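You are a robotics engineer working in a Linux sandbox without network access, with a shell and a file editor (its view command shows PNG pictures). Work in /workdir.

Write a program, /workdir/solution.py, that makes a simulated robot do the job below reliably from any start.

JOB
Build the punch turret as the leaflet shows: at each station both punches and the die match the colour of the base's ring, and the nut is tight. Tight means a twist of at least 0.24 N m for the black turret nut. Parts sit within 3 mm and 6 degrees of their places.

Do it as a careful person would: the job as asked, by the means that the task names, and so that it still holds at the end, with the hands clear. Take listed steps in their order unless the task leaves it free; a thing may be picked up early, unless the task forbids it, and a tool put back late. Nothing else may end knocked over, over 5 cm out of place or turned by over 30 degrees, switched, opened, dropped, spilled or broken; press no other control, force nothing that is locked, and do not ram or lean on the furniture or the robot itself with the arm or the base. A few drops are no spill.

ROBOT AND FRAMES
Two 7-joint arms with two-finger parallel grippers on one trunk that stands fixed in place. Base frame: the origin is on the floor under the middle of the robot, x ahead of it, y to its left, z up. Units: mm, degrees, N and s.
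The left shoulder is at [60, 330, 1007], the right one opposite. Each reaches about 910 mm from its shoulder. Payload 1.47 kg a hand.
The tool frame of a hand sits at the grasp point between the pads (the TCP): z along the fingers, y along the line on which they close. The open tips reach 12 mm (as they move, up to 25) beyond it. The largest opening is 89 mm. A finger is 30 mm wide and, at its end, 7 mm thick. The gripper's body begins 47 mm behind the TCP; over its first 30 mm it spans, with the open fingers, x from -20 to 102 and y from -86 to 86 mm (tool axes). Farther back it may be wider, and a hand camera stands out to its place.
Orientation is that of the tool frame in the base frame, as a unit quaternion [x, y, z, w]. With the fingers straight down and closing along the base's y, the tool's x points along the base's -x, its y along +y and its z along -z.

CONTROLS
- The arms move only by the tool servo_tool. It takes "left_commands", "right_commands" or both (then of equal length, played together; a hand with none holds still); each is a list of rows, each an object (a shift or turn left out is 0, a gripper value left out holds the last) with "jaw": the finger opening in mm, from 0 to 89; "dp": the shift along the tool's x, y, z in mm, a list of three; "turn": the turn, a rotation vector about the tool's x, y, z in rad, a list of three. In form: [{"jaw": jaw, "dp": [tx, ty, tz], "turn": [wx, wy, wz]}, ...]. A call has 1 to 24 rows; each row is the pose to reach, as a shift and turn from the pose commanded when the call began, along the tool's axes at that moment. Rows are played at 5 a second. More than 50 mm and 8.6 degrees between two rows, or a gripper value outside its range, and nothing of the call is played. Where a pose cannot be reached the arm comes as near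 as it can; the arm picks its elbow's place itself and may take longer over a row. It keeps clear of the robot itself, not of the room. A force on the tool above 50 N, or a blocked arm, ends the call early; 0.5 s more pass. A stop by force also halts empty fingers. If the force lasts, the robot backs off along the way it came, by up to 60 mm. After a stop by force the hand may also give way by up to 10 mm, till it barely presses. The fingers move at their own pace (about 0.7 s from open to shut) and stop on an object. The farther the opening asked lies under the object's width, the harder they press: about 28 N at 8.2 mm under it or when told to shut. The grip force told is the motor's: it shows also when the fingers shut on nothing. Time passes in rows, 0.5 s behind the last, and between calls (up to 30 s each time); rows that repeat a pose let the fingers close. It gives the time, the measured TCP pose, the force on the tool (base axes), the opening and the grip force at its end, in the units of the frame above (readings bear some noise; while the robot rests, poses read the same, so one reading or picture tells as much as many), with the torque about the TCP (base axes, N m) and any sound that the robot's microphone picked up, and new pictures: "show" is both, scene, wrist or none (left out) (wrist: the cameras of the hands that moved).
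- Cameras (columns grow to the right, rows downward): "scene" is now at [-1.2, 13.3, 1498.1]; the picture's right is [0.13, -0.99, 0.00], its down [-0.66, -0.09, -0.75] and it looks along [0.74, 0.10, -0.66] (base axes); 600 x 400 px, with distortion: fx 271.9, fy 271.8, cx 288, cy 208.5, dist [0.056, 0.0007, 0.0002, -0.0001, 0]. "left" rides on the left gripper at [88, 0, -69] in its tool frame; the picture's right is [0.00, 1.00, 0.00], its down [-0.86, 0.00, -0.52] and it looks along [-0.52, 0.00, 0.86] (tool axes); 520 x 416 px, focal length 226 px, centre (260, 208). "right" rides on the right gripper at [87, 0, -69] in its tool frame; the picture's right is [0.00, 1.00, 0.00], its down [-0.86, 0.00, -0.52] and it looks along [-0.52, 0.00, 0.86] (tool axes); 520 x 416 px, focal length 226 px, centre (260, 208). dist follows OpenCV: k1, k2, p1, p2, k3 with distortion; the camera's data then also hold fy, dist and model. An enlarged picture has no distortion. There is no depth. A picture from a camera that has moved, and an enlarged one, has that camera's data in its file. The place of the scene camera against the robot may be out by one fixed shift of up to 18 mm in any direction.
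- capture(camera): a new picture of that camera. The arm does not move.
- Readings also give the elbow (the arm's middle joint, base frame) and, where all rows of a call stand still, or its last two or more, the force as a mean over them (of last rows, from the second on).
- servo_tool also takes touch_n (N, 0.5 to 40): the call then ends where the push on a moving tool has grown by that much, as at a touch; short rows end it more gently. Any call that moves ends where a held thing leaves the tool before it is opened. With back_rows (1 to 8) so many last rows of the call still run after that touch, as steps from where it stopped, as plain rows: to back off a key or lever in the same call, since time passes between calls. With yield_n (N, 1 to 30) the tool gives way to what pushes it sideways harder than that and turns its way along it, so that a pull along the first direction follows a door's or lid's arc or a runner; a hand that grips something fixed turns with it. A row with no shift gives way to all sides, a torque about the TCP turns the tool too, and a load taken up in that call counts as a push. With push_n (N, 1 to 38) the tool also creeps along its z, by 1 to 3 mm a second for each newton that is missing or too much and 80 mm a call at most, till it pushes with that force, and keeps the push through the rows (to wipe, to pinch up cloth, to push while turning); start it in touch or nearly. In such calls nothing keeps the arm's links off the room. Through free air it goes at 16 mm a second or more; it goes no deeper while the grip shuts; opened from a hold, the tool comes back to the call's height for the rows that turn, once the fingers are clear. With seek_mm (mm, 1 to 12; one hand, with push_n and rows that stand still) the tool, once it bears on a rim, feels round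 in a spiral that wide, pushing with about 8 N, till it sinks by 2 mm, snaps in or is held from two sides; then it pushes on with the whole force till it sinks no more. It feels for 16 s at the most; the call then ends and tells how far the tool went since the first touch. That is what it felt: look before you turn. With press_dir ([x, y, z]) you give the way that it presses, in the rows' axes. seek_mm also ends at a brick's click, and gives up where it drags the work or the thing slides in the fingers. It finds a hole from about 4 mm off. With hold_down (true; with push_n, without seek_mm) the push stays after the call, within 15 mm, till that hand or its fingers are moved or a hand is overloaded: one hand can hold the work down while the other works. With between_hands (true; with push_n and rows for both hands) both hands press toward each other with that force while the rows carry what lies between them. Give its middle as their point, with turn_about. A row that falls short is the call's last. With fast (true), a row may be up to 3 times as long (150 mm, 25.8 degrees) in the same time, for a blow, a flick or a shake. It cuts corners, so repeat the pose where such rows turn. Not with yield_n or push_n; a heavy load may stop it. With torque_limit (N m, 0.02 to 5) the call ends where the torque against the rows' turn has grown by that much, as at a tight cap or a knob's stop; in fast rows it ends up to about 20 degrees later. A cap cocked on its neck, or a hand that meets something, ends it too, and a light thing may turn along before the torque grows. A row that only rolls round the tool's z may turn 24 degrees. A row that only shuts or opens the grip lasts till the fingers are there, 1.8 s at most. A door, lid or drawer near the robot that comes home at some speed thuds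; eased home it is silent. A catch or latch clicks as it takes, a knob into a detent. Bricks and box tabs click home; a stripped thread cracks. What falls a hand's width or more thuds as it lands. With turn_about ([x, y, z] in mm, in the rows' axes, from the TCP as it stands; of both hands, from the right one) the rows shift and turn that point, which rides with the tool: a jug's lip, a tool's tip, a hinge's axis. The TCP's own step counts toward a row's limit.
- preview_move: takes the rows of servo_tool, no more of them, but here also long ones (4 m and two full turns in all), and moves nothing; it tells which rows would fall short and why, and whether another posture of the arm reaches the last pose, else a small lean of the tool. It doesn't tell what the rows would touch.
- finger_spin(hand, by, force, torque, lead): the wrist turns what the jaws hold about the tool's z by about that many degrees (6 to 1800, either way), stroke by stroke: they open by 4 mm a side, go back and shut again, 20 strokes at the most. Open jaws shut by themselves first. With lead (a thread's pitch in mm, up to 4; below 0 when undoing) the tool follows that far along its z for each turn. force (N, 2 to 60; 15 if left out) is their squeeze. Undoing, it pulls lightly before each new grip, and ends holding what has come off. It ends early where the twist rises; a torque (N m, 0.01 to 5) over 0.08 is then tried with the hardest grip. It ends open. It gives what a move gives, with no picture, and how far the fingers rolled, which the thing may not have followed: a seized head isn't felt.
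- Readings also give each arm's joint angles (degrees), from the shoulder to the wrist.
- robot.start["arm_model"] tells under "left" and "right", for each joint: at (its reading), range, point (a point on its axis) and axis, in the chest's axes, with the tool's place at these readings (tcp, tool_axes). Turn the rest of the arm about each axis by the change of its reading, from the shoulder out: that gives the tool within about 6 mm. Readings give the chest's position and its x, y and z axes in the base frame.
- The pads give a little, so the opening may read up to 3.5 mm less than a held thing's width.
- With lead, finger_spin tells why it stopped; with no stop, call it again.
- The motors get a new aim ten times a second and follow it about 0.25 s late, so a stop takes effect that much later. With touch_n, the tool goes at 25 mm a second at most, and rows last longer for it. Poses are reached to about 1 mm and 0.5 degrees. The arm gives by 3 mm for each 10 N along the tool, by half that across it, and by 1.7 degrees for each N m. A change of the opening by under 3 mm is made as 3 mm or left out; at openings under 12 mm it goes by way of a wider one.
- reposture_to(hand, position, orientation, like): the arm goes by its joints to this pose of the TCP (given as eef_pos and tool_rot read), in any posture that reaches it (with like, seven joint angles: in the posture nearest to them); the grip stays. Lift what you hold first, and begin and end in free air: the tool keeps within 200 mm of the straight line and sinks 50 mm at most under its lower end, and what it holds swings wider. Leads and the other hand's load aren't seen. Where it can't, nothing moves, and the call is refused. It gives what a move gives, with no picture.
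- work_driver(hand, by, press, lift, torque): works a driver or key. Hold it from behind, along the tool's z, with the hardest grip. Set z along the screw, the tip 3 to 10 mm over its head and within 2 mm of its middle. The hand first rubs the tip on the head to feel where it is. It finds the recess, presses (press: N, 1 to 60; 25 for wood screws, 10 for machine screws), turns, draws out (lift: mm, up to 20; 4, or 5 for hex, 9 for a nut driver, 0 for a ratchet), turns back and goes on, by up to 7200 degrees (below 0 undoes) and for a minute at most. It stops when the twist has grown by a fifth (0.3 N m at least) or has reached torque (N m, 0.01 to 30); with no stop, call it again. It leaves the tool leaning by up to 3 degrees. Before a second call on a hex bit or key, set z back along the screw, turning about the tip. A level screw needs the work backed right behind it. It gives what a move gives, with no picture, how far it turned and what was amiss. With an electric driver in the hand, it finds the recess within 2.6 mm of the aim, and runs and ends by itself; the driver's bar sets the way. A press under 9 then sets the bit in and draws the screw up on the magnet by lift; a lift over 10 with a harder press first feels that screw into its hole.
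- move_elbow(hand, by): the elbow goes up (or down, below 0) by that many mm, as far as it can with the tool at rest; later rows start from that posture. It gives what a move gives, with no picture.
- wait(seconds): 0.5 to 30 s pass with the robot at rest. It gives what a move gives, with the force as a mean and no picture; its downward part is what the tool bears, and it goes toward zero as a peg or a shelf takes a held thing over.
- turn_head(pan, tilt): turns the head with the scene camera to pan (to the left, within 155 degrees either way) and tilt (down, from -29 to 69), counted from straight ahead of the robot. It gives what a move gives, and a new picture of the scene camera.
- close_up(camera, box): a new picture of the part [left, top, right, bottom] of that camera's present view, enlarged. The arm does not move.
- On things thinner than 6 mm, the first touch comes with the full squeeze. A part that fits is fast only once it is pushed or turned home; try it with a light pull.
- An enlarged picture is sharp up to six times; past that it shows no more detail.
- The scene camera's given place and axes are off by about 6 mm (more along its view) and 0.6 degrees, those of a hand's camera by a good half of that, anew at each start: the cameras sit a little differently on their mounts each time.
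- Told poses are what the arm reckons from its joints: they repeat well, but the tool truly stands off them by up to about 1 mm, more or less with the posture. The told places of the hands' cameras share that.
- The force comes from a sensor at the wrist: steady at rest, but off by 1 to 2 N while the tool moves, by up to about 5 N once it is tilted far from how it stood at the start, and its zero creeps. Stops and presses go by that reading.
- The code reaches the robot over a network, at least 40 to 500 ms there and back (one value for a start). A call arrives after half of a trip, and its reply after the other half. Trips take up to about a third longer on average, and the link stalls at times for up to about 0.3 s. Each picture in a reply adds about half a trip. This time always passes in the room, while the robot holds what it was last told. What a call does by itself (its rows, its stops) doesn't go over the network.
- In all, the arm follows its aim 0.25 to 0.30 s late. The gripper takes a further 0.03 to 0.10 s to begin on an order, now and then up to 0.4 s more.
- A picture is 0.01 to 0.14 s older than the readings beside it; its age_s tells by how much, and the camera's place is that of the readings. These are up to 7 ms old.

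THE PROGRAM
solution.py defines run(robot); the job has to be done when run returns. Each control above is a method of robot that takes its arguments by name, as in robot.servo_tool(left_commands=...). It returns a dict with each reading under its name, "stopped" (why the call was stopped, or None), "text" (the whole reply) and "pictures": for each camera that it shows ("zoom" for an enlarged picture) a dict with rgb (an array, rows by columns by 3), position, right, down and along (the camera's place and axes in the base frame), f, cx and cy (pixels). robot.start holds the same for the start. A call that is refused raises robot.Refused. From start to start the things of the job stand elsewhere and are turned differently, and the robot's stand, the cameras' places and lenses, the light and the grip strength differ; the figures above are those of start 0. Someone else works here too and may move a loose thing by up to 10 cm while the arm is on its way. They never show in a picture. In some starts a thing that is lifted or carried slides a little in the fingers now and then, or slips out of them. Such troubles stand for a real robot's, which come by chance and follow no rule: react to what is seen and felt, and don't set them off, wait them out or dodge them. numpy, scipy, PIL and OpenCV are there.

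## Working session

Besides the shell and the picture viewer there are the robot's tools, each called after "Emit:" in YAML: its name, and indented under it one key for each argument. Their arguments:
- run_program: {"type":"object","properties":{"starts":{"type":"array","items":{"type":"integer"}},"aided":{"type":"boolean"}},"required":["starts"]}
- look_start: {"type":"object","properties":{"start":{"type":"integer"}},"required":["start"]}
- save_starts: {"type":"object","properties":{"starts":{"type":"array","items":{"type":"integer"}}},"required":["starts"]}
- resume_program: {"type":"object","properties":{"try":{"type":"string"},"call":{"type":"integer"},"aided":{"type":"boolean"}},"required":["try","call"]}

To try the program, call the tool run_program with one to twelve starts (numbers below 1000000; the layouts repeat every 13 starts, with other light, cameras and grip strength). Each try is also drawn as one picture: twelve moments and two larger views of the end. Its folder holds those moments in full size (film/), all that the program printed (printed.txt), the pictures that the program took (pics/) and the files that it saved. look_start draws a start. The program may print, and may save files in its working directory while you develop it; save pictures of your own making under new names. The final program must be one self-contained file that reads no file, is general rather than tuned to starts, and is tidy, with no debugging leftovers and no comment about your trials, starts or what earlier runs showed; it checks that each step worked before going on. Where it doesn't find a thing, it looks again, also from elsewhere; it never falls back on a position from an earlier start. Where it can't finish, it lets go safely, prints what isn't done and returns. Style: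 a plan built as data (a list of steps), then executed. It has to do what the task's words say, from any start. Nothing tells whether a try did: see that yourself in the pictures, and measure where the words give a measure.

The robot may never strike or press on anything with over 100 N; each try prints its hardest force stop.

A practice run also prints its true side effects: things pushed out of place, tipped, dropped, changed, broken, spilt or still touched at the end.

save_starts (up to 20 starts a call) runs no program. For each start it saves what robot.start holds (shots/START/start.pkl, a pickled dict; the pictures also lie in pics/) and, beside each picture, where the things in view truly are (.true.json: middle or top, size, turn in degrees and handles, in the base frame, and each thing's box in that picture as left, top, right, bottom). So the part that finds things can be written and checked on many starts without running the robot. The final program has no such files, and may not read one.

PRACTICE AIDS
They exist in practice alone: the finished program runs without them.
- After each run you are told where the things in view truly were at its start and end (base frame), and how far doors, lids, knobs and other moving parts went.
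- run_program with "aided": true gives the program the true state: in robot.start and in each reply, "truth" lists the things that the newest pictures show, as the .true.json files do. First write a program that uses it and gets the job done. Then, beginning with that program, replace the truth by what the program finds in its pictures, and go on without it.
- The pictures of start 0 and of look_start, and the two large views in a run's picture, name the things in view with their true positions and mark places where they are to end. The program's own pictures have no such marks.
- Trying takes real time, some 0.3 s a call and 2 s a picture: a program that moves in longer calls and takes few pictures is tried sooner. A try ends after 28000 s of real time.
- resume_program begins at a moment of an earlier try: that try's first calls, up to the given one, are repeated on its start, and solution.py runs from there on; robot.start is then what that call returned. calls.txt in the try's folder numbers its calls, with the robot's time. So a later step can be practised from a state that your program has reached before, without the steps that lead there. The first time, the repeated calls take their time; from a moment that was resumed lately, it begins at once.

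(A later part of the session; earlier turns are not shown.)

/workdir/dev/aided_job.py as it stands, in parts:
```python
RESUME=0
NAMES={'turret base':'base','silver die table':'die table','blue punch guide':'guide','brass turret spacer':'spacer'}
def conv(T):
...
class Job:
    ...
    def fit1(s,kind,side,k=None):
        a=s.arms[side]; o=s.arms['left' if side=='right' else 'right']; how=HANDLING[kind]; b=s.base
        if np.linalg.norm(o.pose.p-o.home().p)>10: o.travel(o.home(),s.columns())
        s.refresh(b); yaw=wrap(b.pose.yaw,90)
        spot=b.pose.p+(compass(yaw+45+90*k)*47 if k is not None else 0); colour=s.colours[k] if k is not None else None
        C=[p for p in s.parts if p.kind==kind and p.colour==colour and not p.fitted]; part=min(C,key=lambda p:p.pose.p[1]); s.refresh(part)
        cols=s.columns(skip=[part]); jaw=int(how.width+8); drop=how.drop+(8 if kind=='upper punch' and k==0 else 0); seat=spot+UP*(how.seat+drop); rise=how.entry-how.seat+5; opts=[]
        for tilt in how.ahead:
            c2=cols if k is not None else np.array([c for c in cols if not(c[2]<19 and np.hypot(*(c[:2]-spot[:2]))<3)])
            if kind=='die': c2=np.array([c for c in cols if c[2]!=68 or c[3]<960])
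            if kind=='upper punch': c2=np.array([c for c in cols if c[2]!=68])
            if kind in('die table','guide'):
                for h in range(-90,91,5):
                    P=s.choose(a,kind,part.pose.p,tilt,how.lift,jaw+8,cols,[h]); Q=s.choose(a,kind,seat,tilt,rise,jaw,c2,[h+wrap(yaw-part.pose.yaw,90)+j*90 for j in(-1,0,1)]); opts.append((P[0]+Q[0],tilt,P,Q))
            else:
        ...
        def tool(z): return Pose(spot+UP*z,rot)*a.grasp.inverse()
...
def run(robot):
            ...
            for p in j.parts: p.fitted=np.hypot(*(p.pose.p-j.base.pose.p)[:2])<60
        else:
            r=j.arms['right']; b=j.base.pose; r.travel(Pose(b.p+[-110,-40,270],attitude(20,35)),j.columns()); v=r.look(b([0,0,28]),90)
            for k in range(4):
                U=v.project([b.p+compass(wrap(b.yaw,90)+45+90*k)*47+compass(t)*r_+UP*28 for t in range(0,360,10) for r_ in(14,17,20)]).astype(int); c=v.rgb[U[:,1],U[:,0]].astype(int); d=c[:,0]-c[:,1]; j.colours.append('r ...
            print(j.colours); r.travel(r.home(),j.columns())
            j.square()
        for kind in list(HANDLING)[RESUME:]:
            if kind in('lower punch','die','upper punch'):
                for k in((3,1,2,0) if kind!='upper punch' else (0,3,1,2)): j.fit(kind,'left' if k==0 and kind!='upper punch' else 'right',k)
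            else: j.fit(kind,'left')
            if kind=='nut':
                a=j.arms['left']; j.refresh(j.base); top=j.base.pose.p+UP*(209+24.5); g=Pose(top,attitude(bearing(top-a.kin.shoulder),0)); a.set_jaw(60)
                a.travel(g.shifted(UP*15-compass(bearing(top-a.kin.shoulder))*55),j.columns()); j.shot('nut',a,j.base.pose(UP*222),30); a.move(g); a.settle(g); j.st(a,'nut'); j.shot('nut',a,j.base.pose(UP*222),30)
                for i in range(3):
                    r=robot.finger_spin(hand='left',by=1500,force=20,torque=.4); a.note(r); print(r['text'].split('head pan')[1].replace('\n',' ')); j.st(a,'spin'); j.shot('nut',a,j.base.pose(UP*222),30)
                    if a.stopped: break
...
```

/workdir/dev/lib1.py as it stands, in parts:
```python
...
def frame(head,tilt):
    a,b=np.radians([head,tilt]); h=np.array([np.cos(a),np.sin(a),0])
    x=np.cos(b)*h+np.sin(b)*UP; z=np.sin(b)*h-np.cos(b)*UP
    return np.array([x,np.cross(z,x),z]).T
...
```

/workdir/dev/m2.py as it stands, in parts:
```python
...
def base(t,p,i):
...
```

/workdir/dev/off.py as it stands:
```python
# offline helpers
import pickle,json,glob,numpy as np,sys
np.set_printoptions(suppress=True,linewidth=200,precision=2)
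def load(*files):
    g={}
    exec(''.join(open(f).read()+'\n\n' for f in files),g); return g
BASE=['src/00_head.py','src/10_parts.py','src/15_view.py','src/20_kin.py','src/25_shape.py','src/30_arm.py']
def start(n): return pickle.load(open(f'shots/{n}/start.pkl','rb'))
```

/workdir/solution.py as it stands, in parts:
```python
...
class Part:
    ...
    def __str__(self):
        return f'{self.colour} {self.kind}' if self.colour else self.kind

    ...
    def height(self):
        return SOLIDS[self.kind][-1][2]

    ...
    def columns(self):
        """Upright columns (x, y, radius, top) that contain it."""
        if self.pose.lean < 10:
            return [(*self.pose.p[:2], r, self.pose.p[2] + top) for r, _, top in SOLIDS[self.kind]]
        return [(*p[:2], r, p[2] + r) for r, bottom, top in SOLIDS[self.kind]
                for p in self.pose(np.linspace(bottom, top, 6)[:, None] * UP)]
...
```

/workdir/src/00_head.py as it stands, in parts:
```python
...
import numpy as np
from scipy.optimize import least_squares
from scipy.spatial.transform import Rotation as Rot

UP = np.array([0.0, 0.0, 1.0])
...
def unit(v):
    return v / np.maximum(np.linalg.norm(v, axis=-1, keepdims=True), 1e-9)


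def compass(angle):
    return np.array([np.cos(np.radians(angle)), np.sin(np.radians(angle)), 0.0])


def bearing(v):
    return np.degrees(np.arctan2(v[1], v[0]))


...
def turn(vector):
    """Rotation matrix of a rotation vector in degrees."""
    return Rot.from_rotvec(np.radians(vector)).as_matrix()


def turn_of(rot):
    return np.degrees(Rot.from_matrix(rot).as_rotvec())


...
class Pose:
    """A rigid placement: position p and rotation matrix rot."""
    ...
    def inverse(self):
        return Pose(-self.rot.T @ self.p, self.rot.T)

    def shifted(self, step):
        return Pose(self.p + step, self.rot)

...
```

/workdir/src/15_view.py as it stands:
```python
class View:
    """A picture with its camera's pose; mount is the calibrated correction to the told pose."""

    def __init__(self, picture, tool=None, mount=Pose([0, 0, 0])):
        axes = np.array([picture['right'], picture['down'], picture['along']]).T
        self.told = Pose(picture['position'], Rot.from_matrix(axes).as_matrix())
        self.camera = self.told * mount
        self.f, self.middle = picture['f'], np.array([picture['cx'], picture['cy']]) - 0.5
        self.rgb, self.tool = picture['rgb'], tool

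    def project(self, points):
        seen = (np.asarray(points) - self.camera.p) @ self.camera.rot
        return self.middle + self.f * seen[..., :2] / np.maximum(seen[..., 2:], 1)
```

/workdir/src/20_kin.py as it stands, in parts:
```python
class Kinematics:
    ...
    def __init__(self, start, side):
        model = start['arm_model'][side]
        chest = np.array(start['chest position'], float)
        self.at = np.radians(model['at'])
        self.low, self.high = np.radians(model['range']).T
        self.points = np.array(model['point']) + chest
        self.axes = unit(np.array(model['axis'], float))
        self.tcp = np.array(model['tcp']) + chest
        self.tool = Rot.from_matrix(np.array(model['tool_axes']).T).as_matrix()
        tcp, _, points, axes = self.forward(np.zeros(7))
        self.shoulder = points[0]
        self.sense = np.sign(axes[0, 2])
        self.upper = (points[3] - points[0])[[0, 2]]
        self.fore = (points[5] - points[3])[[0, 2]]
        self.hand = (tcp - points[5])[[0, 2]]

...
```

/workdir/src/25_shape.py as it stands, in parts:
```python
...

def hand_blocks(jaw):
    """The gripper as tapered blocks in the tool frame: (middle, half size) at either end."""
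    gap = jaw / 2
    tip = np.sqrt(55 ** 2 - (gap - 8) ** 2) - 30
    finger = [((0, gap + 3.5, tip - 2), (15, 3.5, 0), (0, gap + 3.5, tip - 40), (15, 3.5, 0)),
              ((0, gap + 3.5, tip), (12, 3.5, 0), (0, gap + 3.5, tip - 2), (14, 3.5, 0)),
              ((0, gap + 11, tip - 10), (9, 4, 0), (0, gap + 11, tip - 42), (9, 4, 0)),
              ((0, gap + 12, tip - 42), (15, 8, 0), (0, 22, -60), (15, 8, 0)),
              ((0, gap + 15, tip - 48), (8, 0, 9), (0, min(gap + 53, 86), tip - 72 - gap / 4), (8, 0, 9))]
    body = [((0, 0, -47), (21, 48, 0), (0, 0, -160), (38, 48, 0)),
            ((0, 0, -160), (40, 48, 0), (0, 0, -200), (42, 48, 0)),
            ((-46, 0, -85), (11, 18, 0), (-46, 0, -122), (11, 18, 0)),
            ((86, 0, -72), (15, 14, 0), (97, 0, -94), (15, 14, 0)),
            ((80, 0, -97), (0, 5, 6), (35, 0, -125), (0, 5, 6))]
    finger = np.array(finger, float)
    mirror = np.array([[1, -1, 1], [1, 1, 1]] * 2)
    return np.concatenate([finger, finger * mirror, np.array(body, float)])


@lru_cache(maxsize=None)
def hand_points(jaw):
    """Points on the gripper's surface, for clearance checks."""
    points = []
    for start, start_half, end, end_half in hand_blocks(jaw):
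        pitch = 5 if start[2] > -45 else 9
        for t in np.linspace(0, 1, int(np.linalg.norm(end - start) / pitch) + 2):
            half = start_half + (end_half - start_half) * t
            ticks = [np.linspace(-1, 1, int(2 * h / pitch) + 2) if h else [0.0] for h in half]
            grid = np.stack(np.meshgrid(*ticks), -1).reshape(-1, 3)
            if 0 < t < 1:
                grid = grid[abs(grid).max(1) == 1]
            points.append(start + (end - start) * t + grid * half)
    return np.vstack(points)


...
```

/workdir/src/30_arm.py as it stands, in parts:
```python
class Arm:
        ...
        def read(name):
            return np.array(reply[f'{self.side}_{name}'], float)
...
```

View /workdir/dev/a.png

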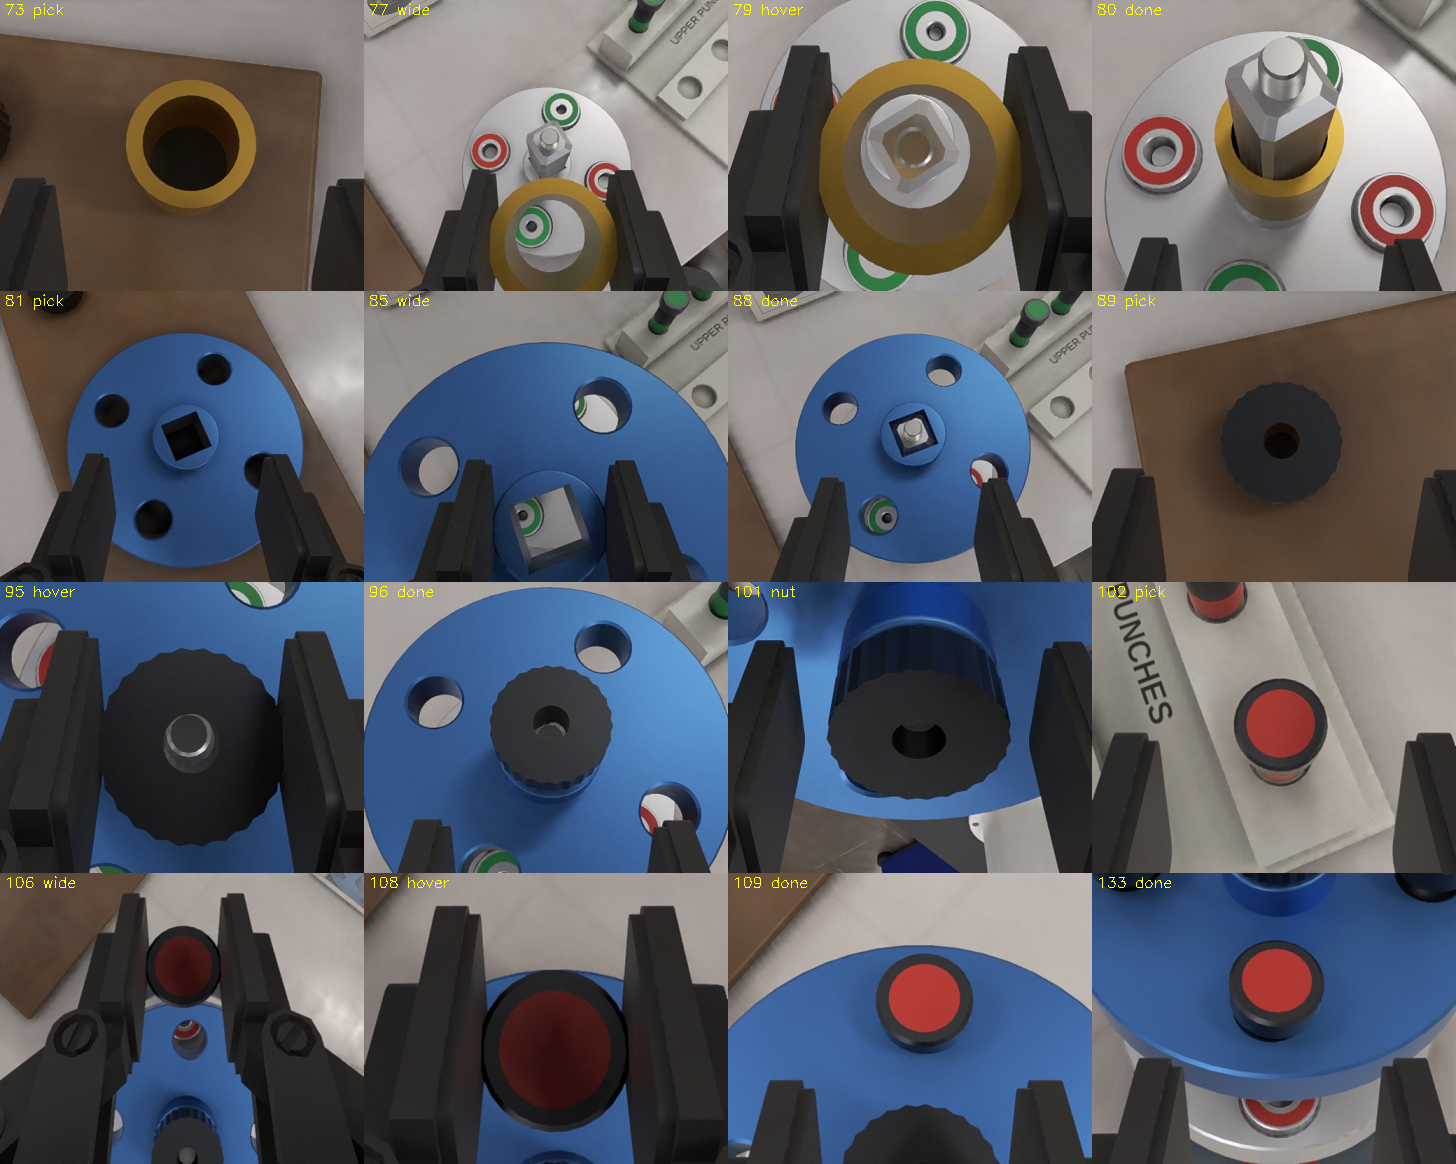

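```bash
cd /workdir && cat > src/10_parts.py <<'EOF'
STATION_RADIUS = 47.0
STATIONS = np.array([compass(45 + 90 * k) * STATION_RADIUS for k in range(4)])
TIP_RADIUS = {'red': 5.5, 'green': 3.5}
PLATES = ('base', 'die table', 'guide')
REVERSIBLE = ('spacer', 'nut')

# solids: stacked cylinders (radius, bottom, top), measured from the foot; outline: the cue that tells it
# from its background; circles and holes: (radius, height, cue inside or outside), round its axis or round
# each station; band: bottom and top of the coloured band on its wall; square: height of the square hole.
Shape = namedtuple('Shape', 'solids outline circles holes band square', defaults=((), (), None, None))


@lru_cache(maxsize=None)
def shape_of(kind, colour):
    tip = TIP_RADIUS.get(colour, 0)
    return {
        'base': Shape([(76, 0, 28), (18, 28, 79), (12.8, 79, 201), (5, 201, 216)], None,
                      holes=[(20.5, 28, '+ring'), (14.3, 28, '-ring')]),
        'lower punch': Shape([(12.5, 0, 7), (9.5, 7, 71), (tip, 71, 90)], 'any', band=(33, 53)),
        'die table': Shape([(68, 0, 26), (18, 26, 49)], 'any', holes=[(15.1, 26, '+any')], square=49),
        'die': Shape([(14.5, 0, 22)], 'any', [(13.5, 22, f'+{colour}'), (8.74, 22, f'-{colour}')],
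                     band=(7.75, 12.9)),
        'spacer': Shape([(18, 0, 42)], 'any', [(r, z, cue) for z in (0, 42)
                                               for r, cue in ((17.9, '+brass'), (13.2, '-brass'))]),
        'guide': Shape([(68, 0, 22), (18, 22, 36)], 'blue', [(18, 36, '+any')], [(9.8, 22, '+any')], square=36),
        'nut': Shape([(17.5, 0, 16)], 'dark', [(5.3, 0, '+any'), (5.3, 16, '+any')]),
        'upper punch': Shape([(tip, 0, 16), (9.5, 16, 85), (12.5, 85, 95)], 'dark', [(9.5, 95, f'+{colour}')],
                             band=(40, 58)),
    }[kind]


class Part:
    """A thing of the kit and where it is believed to be: its foot, with its axis along z."""

    def __init__(self, kind, colour=None, pose=None):
        self.kind, self.colour, self.pose = kind, colour, pose
        self.shape = shape_of(kind, colour)
        self.height = self.shape.solids[-1][2]
        self.radius = max(r for r, _, _ in self.shape.solids)
        self.fitted = False

    def __str__(self):
        return f'{self.colour} {self.kind}' if self.colour else self.kind

    def at(self, pose):
        return Part(self.kind, self.colour, pose)

    @property
    def middle(self):
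        return self.pose(UP * self.height / 2)

    def hull(self):
        """Points on its surface, in its own frame."""
        ring = compass(np.arange(0, 360, 20))
        return np.vstack([ring * r + z * UP for r, bottom, top in self.shape.solids for z in (bottom, top)])

    def columns(self):
        """Upright columns (x, y, radius, top) that contain it."""
        if self.pose.lean < 10:
            return [(*self.pose.p[:2], r, self.pose.p[2] + top) for r, _, top in self.shape.solids]
        return [(*p[:2], r, p[2] + r) for r, bottom, top in self.shape.solids
                for p in self.pose(np.linspace(bottom, top, 6)[:, None] * UP)]

    def hides(self, points, eye):
        """Which of the points it hides from an eye."""
        back = self.pose.inverse()
        start = back(points)
        ray = back(eye) - start
        radius, bottom, top = np.array(self.shape.solids, float).T[:, :, None]
        rise = np.where(abs(ray[:, 2]) < 1e-6, 1e-6, ray[:, 2])
        ends = (np.array([bottom + 0.3, top - 0.3]) - start[:, 2]) / rise
        enter, leave = np.maximum(ends.min(0), 0), np.minimum(ends.max(0), 1)
        nearest = -(start[:, :2] * ray[:, :2]).sum(1) / ((ray[:, :2] ** 2).sum(1) + 1e-9)
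        passing = start[:, :2] + np.clip(nearest, enter, leave)[..., None] * ray[:, :2]
        return ((enter < leave) & (np.linalg.norm(passing, axis=-1) < radius - 0.3)).any(0)

    def edges(self, eye):
        """The edges that face an eye, as rows of point, direction, way to the cue's side, and cue."""
        eye, shape, rows = self.pose.inverse()(eye), self.shape, []

        def add(points, along, across, cue):
            channel, sign = CUES[cue]
            rows.append(np.column_stack([*np.broadcast_arrays(points, along, sign * across),
                                         np.full(len(points), channel)]))

        def spokes(radius):
            return compass(np.linspace(0, 360, int(np.clip(3 * radius, 16, 72)), endpoint=False))

        def circle(out, radius, centre, across, cue):
            add(centre + out * radius, np.cross(UP, out), across, cue)

        def walls(radius, bottom, top, cue):
            half = np.degrees(np.arccos(min(1, radius / np.hypot(*eye[:2]))))
            heights = np.arange(bottom + 1.5, top - 1, 2.5)[:, None] * UP
            for out in compass(bearing(eye) + np.array([half, -half])) if half > 25 else ():
                add(out * radius + heights, UP, -out, cue)

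        for radius, bottom, top in shape.solids if shape.outline else ():
            out = spokes(radius)
            walls(radius, bottom, top, shape.outline)
            for z, face_seen in ((bottom, eye[2] < bottom), (top, eye[2] > top)):
                wall_seen = out @ eye > radius
                shown = wall_seen | face_seen if shape.outline == 'any' else wall_seen != face_seen
                inward = -out[shown] * radius + UP * ((bottom + top) / 2 - z)
                circle(out[shown], radius, z * UP, inward, shape.outline)
        for marks, centres in ((shape.circles, [np.zeros(3)]), (shape.holes, STATIONS)):
            for (radius, z, cue), centre in product(marks, centres):
                if (eye[2] > z) == (z > 0):
                    out = spokes(radius)
                    circle(out, radius, centre + z * UP, -out if cue[0] == '+' else out, cue[1:])
        if shape.band:
            radius = next(r for r, _, top in shape.solids if top > shape.band[1])
            out = spokes(radius)
            out = out[(unit(eye - out * radius - shape.band[1] * UP) * out).sum(1) > 0.12]
            walls(radius, *shape.band, self.colour)
            for z, way in zip(shape.band, (UP, -UP)):
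                circle(out, radius, z * UP, way, self.colour)
        for out in compass(np.arange(0, 360, 90)) if shape.square else ():
            side = np.cross(UP, out)
            add(out * 10.3 + shape.square * UP + np.linspace(-8, 8, 9)[:, None] * side, side, out, 'any')
        rows = np.vstack(rows)
        return np.column_stack([self.pose(rows[:, :3]), rows[:, 3:6] @ self.pose.rot.T,
                                rows[:, 6:9] @ self.pose.rot.T, rows[:, 9]])
EOF
python3 - <<'EOF'
s=open('/workdir/src/00_head.py').read()
s=s.replace("    return np.array([np.cos(np.radians(angle)), np.sin(np.radians(angle)), 0.0])","    angle = np.radians(angle)\n    return np.stack([np.cos(angle), np.sin(angle), 0.0 * angle], -1)")
s=s.replace("from scipy.optimize import least_squares\n","")
open('/workdir/src/00_head.py','w').write(s)
EOF
cat > src/27_view.py <<'EOF'
# A cue names the channel in which an edge shows, and its sign there: log brightness, red against green,
# blue against yellow, and either ring colour.  The last one stands for a step in any channel.
CUES = {'dark': (0, -1), 'red': (1, 1), 'green': (1, -1), 'blue': (2, 1), 'brass': (2, -1), 'ring': (3, 1),
        'any': (4, 1)}
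FAINTEST_STEP = np.array([0.016, 4.5, 4.0, 4.5], np.float32)
CUE_WEIGHT = np.array([1.0, 2.5, 1.5, 2.5, 1.0])
DIRECTIONS = 16


class View:
    """A picture, reduced by some factor, with its camera; mount corrects the camera's told pose."""

    def __init__(self, picture, mount, reduce=1.0, tool=None, jaw=0):
        axes = np.array([picture['right'], picture['down'], picture['along']]).T
        self.told, self.mount = Pose(picture['position'], Rot.from_matrix(axes).as_matrix()), mount
        rgb = cv2.resize(np.float32(picture['rgb']), None, fx=1 / reduce, fy=1 / reduce, interpolation=cv2.INTER_AREA)
        self.f, self.centre = picture['f'] / reduce, np.array([picture['cx'], picture['cy']]) / reduce - 0.5
        self.size = np.array(rgb.shape[1::-1])
        r, g, b = cv2.split(cv2.GaussianBlur(rgb, (0, 0), 0.9))
        tint = r + b - 2 * g
        self.channels = np.dstack([np.log((r + g + b) / 3 + 15), tint, b - r, abs(tint)]) / FAINTEST_STEP
        self.free = np.zeros(rgb.shape[:2], np.uint8)
        self.free[3:-3, 3:-3] = 1
        self.maps = {}
        if tool is not None:
            self.mask_fingers(tool, jaw)

    @property
    def camera(self):
        return self.told * self.mount

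    def project(self, points):
        seen = self.camera.inverse()(points)
        return self.centre + self.f * seen[..., :2] / np.maximum(seen[..., 2:], 1)

    def rays(self, pixels):
        flat = (np.asarray(pixels) - self.centre) / self.f
        return np.concatenate([flat, np.ones_like(flat[..., :1])], -1) @ self.camera.rot.T

    def pixel_size(self, point):
        return max(self.camera.inverse()(point)[2], 1) / self.f

    def shows(self, pixels):
        x, y = np.clip(np.round(pixels), 0, self.size - 1).astype(int).T
        return self.free[y, x] > 0

    def sample(self, pixels):
        return cv2.remap(self.channels, np.float32(pixels), None, cv2.INTER_LINEAR, borderMode=cv2.BORDER_REPLICATE)

    def mask_fingers(self, tool, jaw):
        corners = np.array(list(product((-1, 1), repeat=3)))
        for start, start_half, end, end_half in finger_blocks(jaw):
            points = np.vstack([start + corners * (start_half + 0.8), end + corners * (end_half + 0.8)])
            outline = cv2.convexHull(np.int32(self.project(tool(points))))
            cv2.fillConvexPoly(self.free, outline, 0)

    def edges(self, parts, others):
        """The visible edge points of some parts: points, pixels, normals in the picture, and cues."""
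        eye = self.camera.p
        rows = np.vstack([part.edges(eye) for part in parts])
        rows = rows[self.shows(self.project(rows[:, :3]))]
        for part in (*parts, *others):
            rows = rows[~part.hides(rows[:, :3], eye)]
        points, pixels = rows[:, :3], self.project(rows[:, :3])
        normals = unit(self.project(points + 0.1 * rows[:, 3:6]) - pixels)[:, ::-1] * [1, -1]
        side = ((self.project(points + 0.02 * rows[:, 6:9]) - pixels) * normals).sum(1)
        return points, pixels, normals * np.where(side < 0, -1, 1)[:, None], rows[:, 9].astype(int)

    def response(self, cue, direction):
        """How well each pixel's surroundings show an edge of one cue and direction, from 0 to 1."""
        if not self.maps:
            gx, gy = (cv2.Sobel(self.channels, cv2.CV_32F, *order) / 8 for order in ((1, 0), (0, 1)))
            length = np.maximum(np.hypot(gx, gy), 1.5)
            self.maps['gradient'] = gx / length, gy / length
        if (cue, direction) not in self.maps:
            gx, gy = self.maps['gradient']
            c, s, _ = np.float32(compass(direction * 360 / DIRECTIONS))
            fit = abs(c * gx[..., :3] + s * gy[..., :3]).max(2) if cue == 4 else c * gx[..., cue] + s * gy[..., cue]
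            self.maps[cue, direction] = cv2.dilate(np.maximum(fit, 0) ** 5, np.ones((3, 3)))
        return self.maps[cue, direction]

    def best_shift(self, parts, others, reach):
        """Slides the parts' edges over the picture; gives the best match and its shift at constant height."""
        _, pixels, normals, cues = self.edges(parts, others)
        if len(cues) < 15:
            return 0.0, np.zeros(3)
        middle = parts[0].middle
        n = int(reach / self.pixel_size(middle)) + 1
        total = np.zeros((2 * n + 1, 2 * n + 1), np.float32)
        directions = np.round(bearing(normals.T) * DIRECTIONS / 360).astype(int) % DIRECTIONS
        for (x, y), cue, direction in zip(np.round(pixels).astype(int), cues, directions):
            patch = self.response(cue, direction)[max(y - n, 0):y + n + 1, max(x - n, 0):x + n + 1]
            top, left = max(n - y, 0), max(n - x, 0)
            total[top:top + patch.shape[0], left:left + patch.shape[1]] += np.float32(CUE_WEIGHT[cue]) * patch
        _, best, _, where = cv2.minMaxLoc(cv2.GaussianBlur(total, (0, 0), 0.8))
        ray = self.rays(self.project(middle) + where - n)
        shift = self.camera.p + ray * (middle[2] - self.camera.p[2]) / min(ray[2], -0.1) - middle
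        return best / CUE_WEIGHT[cues].sum(), shift

    def measure(self, parts, others, window):
        """Finds the picture's edges near the parts': points, normals of the edges' sight planes, weights."""
        points, pixels, normals, cues = self.edges(parts, others)
        if not len(cues):
            return points, points, np.zeros(0), np.zeros(0, bool)
        n = int(max(window / self.pixel_size(parts[0].middle), 2.5)) + 1
        profiles = self.sample(pixels[:, None] + normals[:, None] * np.arange(-n - 2, n + 3)[:, None])
        steps = (profiles[:, 2:] - profiles[:, :-2]) / 2
        steps = np.dstack([steps, np.linalg.norm(steps[..., :3], axis=2)])[np.arange(len(cues)), :, cues]
        before, here, after = steps[:, :-2], steps[:, 1:-1], steps[:, 2:]
        peaks = (here >= before) & (here > after) & (here > 1)
        nearness = np.exp(-(np.arange(-n, n + 1) / n) ** 2)
        best = np.arange(len(cues)), np.argmax(peaks * np.sqrt(abs(here)) * nearness, 1)
        bend = np.minimum(before[best] - 2 * here[best] + after[best], -1e-6)
        offsets = best[1] - n + np.clip((before[best] - after[best]) / (2 * bend), -1, 1)
        found = pixels + normals * offsets[:, None]
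        planes = unit(np.cross(self.rays(found), self.rays(found + normals[:, ::-1] * [1, -1])))
        return points, planes, CUE_WEIGHT[cues], peaks[best]


Match = namedtuple('Match', 'score support')


def align(parts, views, others, slack, window=2.5, mount_slack=None):
    """Moves the parts as one body onto their edges in the views and tells how well they match.

    slack is the expected error of their pose (three shifts, three turns); with mount_slack the views' common
    camera mount is estimated too.  The match is the share of the visible edges found, and how many are visible.
    """
    pivot, mount = parts[0].middle, views[0].mount
    slack = np.concatenate([slack, np.full(6, 1e-6) if mount_slack is None else mount_slack])
    stiffness = (slack * np.tile(np.repeat([1, np.pi / 180], 3), 2)) ** -2.0
    total = np.zeros(12)
    for share in (1, 1, 0.7, 0.5, 0.35, 0.35):
        normal, pull = np.diag(stiffness), -stiffness * total
        hits = visible = 0.0
        for view in views:
            points, planes, weights, found = view.measure(parts, others, window * share)
            arms, rot = points - view.camera.p, view.camera.rot
            miss = (planes * arms).sum(1)
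            grain = max(0.3, 0.6 * view.pixel_size(pivot))
            rows = np.hstack([planes, np.cross(points - pivot, planes), -planes @ rot, -np.cross(arms, planes) @ rot])
            trust = found * weights / (1 + (miss / max(grain, window * share / 2)) ** 2) ** 2 / grain ** 2 / 4
            normal += rows.T @ (rows * trust[:, None])
            pull -= rows.T @ (trust * miss)
            hits += weights[found & (abs(miss) < 2 * grain)].sum()
            visible += weights.sum()
        step = np.linalg.solve(normal, pull)
        total += step
        change = Pose(pivot + step[:3], turn(np.degrees(step[3:6]))) * Pose(-pivot)
        for part in parts:
            part.pose = change * part.pose
        if mount_slack is not None:
            moved = mount * Pose(step[6:9], turn(np.degrees(step[9:])))
            mount.p, mount.rot = moved.p, moved.rot
    return Match(hits / max(visible, 60), visible)
EOF
git mv 2>/dev/null; rm src/15_view.py
python3 - <<'EOF'
s=open('/workdir/src/25_shape.py').read()
old=s[s.index("def hand_blocks"):s.index("@lru_cache")]
new='''# The gripper as tapered blocks in the tool frame: middle and half size at either end.
BODY_BLOCKS = np.array([((0, 0, -47), (21, 48, 0), (0, 0, -160), (38, 48, 0)),
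                        ((0, 0, -160), (40, 48, 0), (0, 0, -200), (42, 48, 0)),
                        ((-46, 0, -85), (11, 18, 0), (-46, 0, -122), (11, 18, 0)),
                        ((86, 0, -72), (15, 14, 0), (97, 0, -94), (15, 14, 0)),
                        ((80, 0, -97), (0, 5, 6), (35, 0, -125), (0, 5, 6))], float)


def finger_blocks(jaw):
    gap = jaw / 2
    tip = np.sqrt(55 ** 2 - (gap - 8) ** 2) - 30
    finger = np.array([((0, gap + 3.5, tip), (15, 3.5, 0), (0, gap + 3.5, tip - 40), (15, 3.5, 0)),
                       ((0, gap + 11, tip - 10), (9, 4, 0), (0, gap + 11, tip - 42), (9, 4, 0)),
                       ((0, gap + 12, tip - 42), (15, 8, 0), (0, 22, -60), (15, 8, 0)),
                       ((0, gap + 15, tip - 48), (8, 0, 9), (0, min(gap + 53, 86), tip - 72 - gap / 4), (8, 0, 9))])
    return np.concatenate([finger, finger * [[1, -1, 1], [1, 1, 1], [1, -1, 1], [1, 1, 1]]])


'''
s=s.replace(old,new).replace("in hand_blocks(jaw):","in (*finger_blocks(jaw), *BODY_BLOCKS):")
s=s.replace("4.5])\n\n\n#","4.5])\n\n#")
open('/workdir/src/25_shape.py','w').write(s)
EOF
cat > dev/vis.py <<'EOF'
import sys; sys.path.insert(0,'dev')
from off import *
import cv2
G=load('src/00_head.py','src/10_parts.py','src/20_kin.py','src/25_shape.py','src/27_view.py'); globals().update(G)
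NAMES={'turret base':'base','silver die table':'die table','blue punch guide':'guide','brass turret spacer':'spacer'}
def conv(T):
    out=[]
    for t in T or []:
        n=t['name']; k,c=(NAMES[n],None) if n in NAMES else ('nut',None) if 'nut' in n else (n.split(' ',1)[1],n.split()[0])
        if k in('base','die table','guide','spacer','nut','die','lower punch','upper punch'):
            p=Part(k,c,None); p.pose=Pose(np.array(t['centre'])-UP*p.height/2,turn(UP*(t['yaw']+90))); p.t=t; out.append(p)
    return out
def pic(e):
    p,R=e['told']; return dict(rgb=e['pic']['rgb'],position=p,right=R[:,0],down=R[:,1],along=R[:,2],f=e['f'],cx=e['middle'][0]+.5,cy=e['middle'][1]+.5)
def view(e,mount,point,fine=0.28):
    d=(np.array(point)-e['told'][0])@e['told'][1][:,2]; v=View(pic(e),mount,max(1,fine*e['f']/d),Pose(*e['tool']),e['width']); v.rgb=e['pic']['rgb']; return v
def draw(v,parts,others,text='',W=520,H=416):
    im=cv2.resize(v.rgb[...,::-1],(W,H)).copy(); s=W/v.size[0]
    m=cv2.resize(v.free,(W,H),interpolation=cv2.INTER_NEAREST); cs,_=cv2.findContours(m,cv2.RETR_LIST,cv2.CHAIN_APPROX_SIMPLE); cv2.drawContours(im,cs,-1,(255,0,255),1)
    P,pl,w,f=v.measure(parts,others,.9)
    if len(P):
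        miss=(pl*(P-v.camera.p)).sum(1); g=max(.3,.6*v.pixel_size(parts[0].middle))
        for u,ok in zip((v.project(P)+.5)*s-.5,f&(abs(miss)<2*g)): cv2.circle(im,(int(u[0]*8),int(u[1]*8)),10,(0,255,255) if ok else (255,60,0),-1,cv2.LINE_AA,3)
    cv2.putText(im,text,(4,14),0,.5,(0,0,0),3); cv2.putText(im,text,(4,14),0,.5,(255,255,255),1); return im
def sheet(ims,cols,sc=.7,out='dev/a.png'):
    ims=[cv2.resize(i,None,fx=sc,fy=sc,interpolation=cv2.INTER_AREA) for i in ims]
    while len(ims)%cols: ims.append(np.zeros_like(ims[0]))
    cv2.imwrite(out,np.vstack([np.hstack(ims[i:i+cols]) for i in range(0,len(ims),cols)]))
def kind(e): return e['parts'][e['idx']][0] if e['idx'] is not None else None
def calib(L,side):
    mount=Pose([0,0,0]); V=[]; base=None
    E=[e for e in L if e['side']==side and kind(e)=='lower punch' and e['tag'] in('wide','done')]
    for e in E:
        T=conv(e['truth']); b=[p for p in T if p.kind=='base'][0]; base=base or b
        v=view(e,mount,base.pose(UP*28)); V.append(v); oth=[p for p in T if p is not b]
        if len(V)==1:
            s,d=v.best_shift([base],oth,20); mount.p=mount.p-v.camera.rot.T@d
        m=align([base],V,oth,[.3,.3,.01,.001,.001,1],4,[6,6,6,.5,.5,.5])
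    return mount,base,m
EOF
cat > dev/v1.py <<'EOF'
from vis import *
import time
L=pickle.load(open('runs/017_start1/log.pkl','rb'))
M={}
for side in('left','right'):
    t=time.time(); M[side],b,m=calib(L,side); print(side,M[side].p,turn_of(M[side].rot),b.pose.p,b.pose.yaw,m,time.time()-t)
ims=[]
for i in map(int,sys.argv[1:]):
    e=L[i]; T=conv(e['truth']); k,c,p,R,_=e['parts'][e['idx']]
    if e['load'] is not None: p=(Pose(*e['tool'])*Pose(*e['grasp'])).p
    if e['tag']=='done': p=e['tool'][0]
    C=[q for q in T if q.kind==k and q.colour==c]; q=min(C,key=lambda q:np.linalg.norm(q.pose.p-p)); p0=q.pose
    oth=[o for o in T if o is not q]; v=view(e,M[e['side']],q.middle); t=time.time()
    s,d=v.best_shift([q],oth,12); q.pose=q.pose.shifted(d); m=align([q],[v],oth,[3,3,3,1,1,5]); txt=f"{i} {e['tag']} {s:.2f} {m.score:.2f} {m.support:.0f} {(q.pose.p-p0.p).round(1)}"; print(txt,k,round(q.pose.lean,1),round(time.time()-t,2))
    ims.append(draw(v,[q],oth,txt))
sheet(ims,4)
EOF
python3 dev/v1.py 1 2 6 8 33 39 40 41 47 73 81 87 89 95 102 109
```

```text
left [-1.79  0.87  6.9 ] [ 0.07  0.14 -0.53] [561.    93.01 890.  ] -3.4760338912490174 Match(score=np.float64(0.9137931034482759), support=np.float64(1160.0)) 0.15650653839111328
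right [-0.38 -3.68  6.71] [-0.39 -0.28 -0.14] [561.85  94.01 890.  ] -3.5135689057542856 Match(score=np.float64(0.9521739130434783), support=np.float64(3450.0)) 0.4705362319946289
1 pick 0.79 0.78 249 [-0.3  1.1  1.3] lower punch 0.2 0.17
2 at 0.67 0.73 207 [ 0.6  1.1 -0.2] lower punch 0.1 0.09
6 held 0.81 0.82 118 [ 1.   1.7 -0.4] lower punch 0.2 0.09
8 done 0.79 0.81 193 [-0.3  0.7  0.7] lower punch 0.1 0.17
33 pick 0.93 0.74 327 [-1.  -0.5 -1.9] die table 0.2 0.21
39 hover 0.82 0.82 208 [-1.1 -0.3 -2.2] die table 0.4 0.2
40 done 0.91 0.74 254 [-0.9  0.4 -1.5] die table 0.6 0.19
41 pick 0.94 0.95 312 [-0.6  1.5  0.8] die 0.6 0.15
47 hover 0.92 0.89 218 [0.5 0.5 0.2] die 0.8 0.07
73 pick 0.97 0.99 231 [ 1.5 -2.4 -1.5] spacer 2.8 0.15
81 pick 0.78 0.82 365 [-1.  -2.4 -3.3] guide 0.4 0.23
87 hover 0.73 0.91 274 [-0.9 -1.3 -3.1] guide 1.1 0.23Traceback (most recent call last):
  File "/workdir/dev/v1.py", line 12, in <module>
    C=[q for q in T if q.kind==k and q.colour==c]; q=min(C,key=lambda q:np.linalg.norm(q.pose.p-p)); p0=q.pose
                                                     ~~~^^^^^^^^^^^^^^^^^^^^^^^^^^^^^^^^^^^^^^^^^^^
ValueError: min() iterable argument is empty
```

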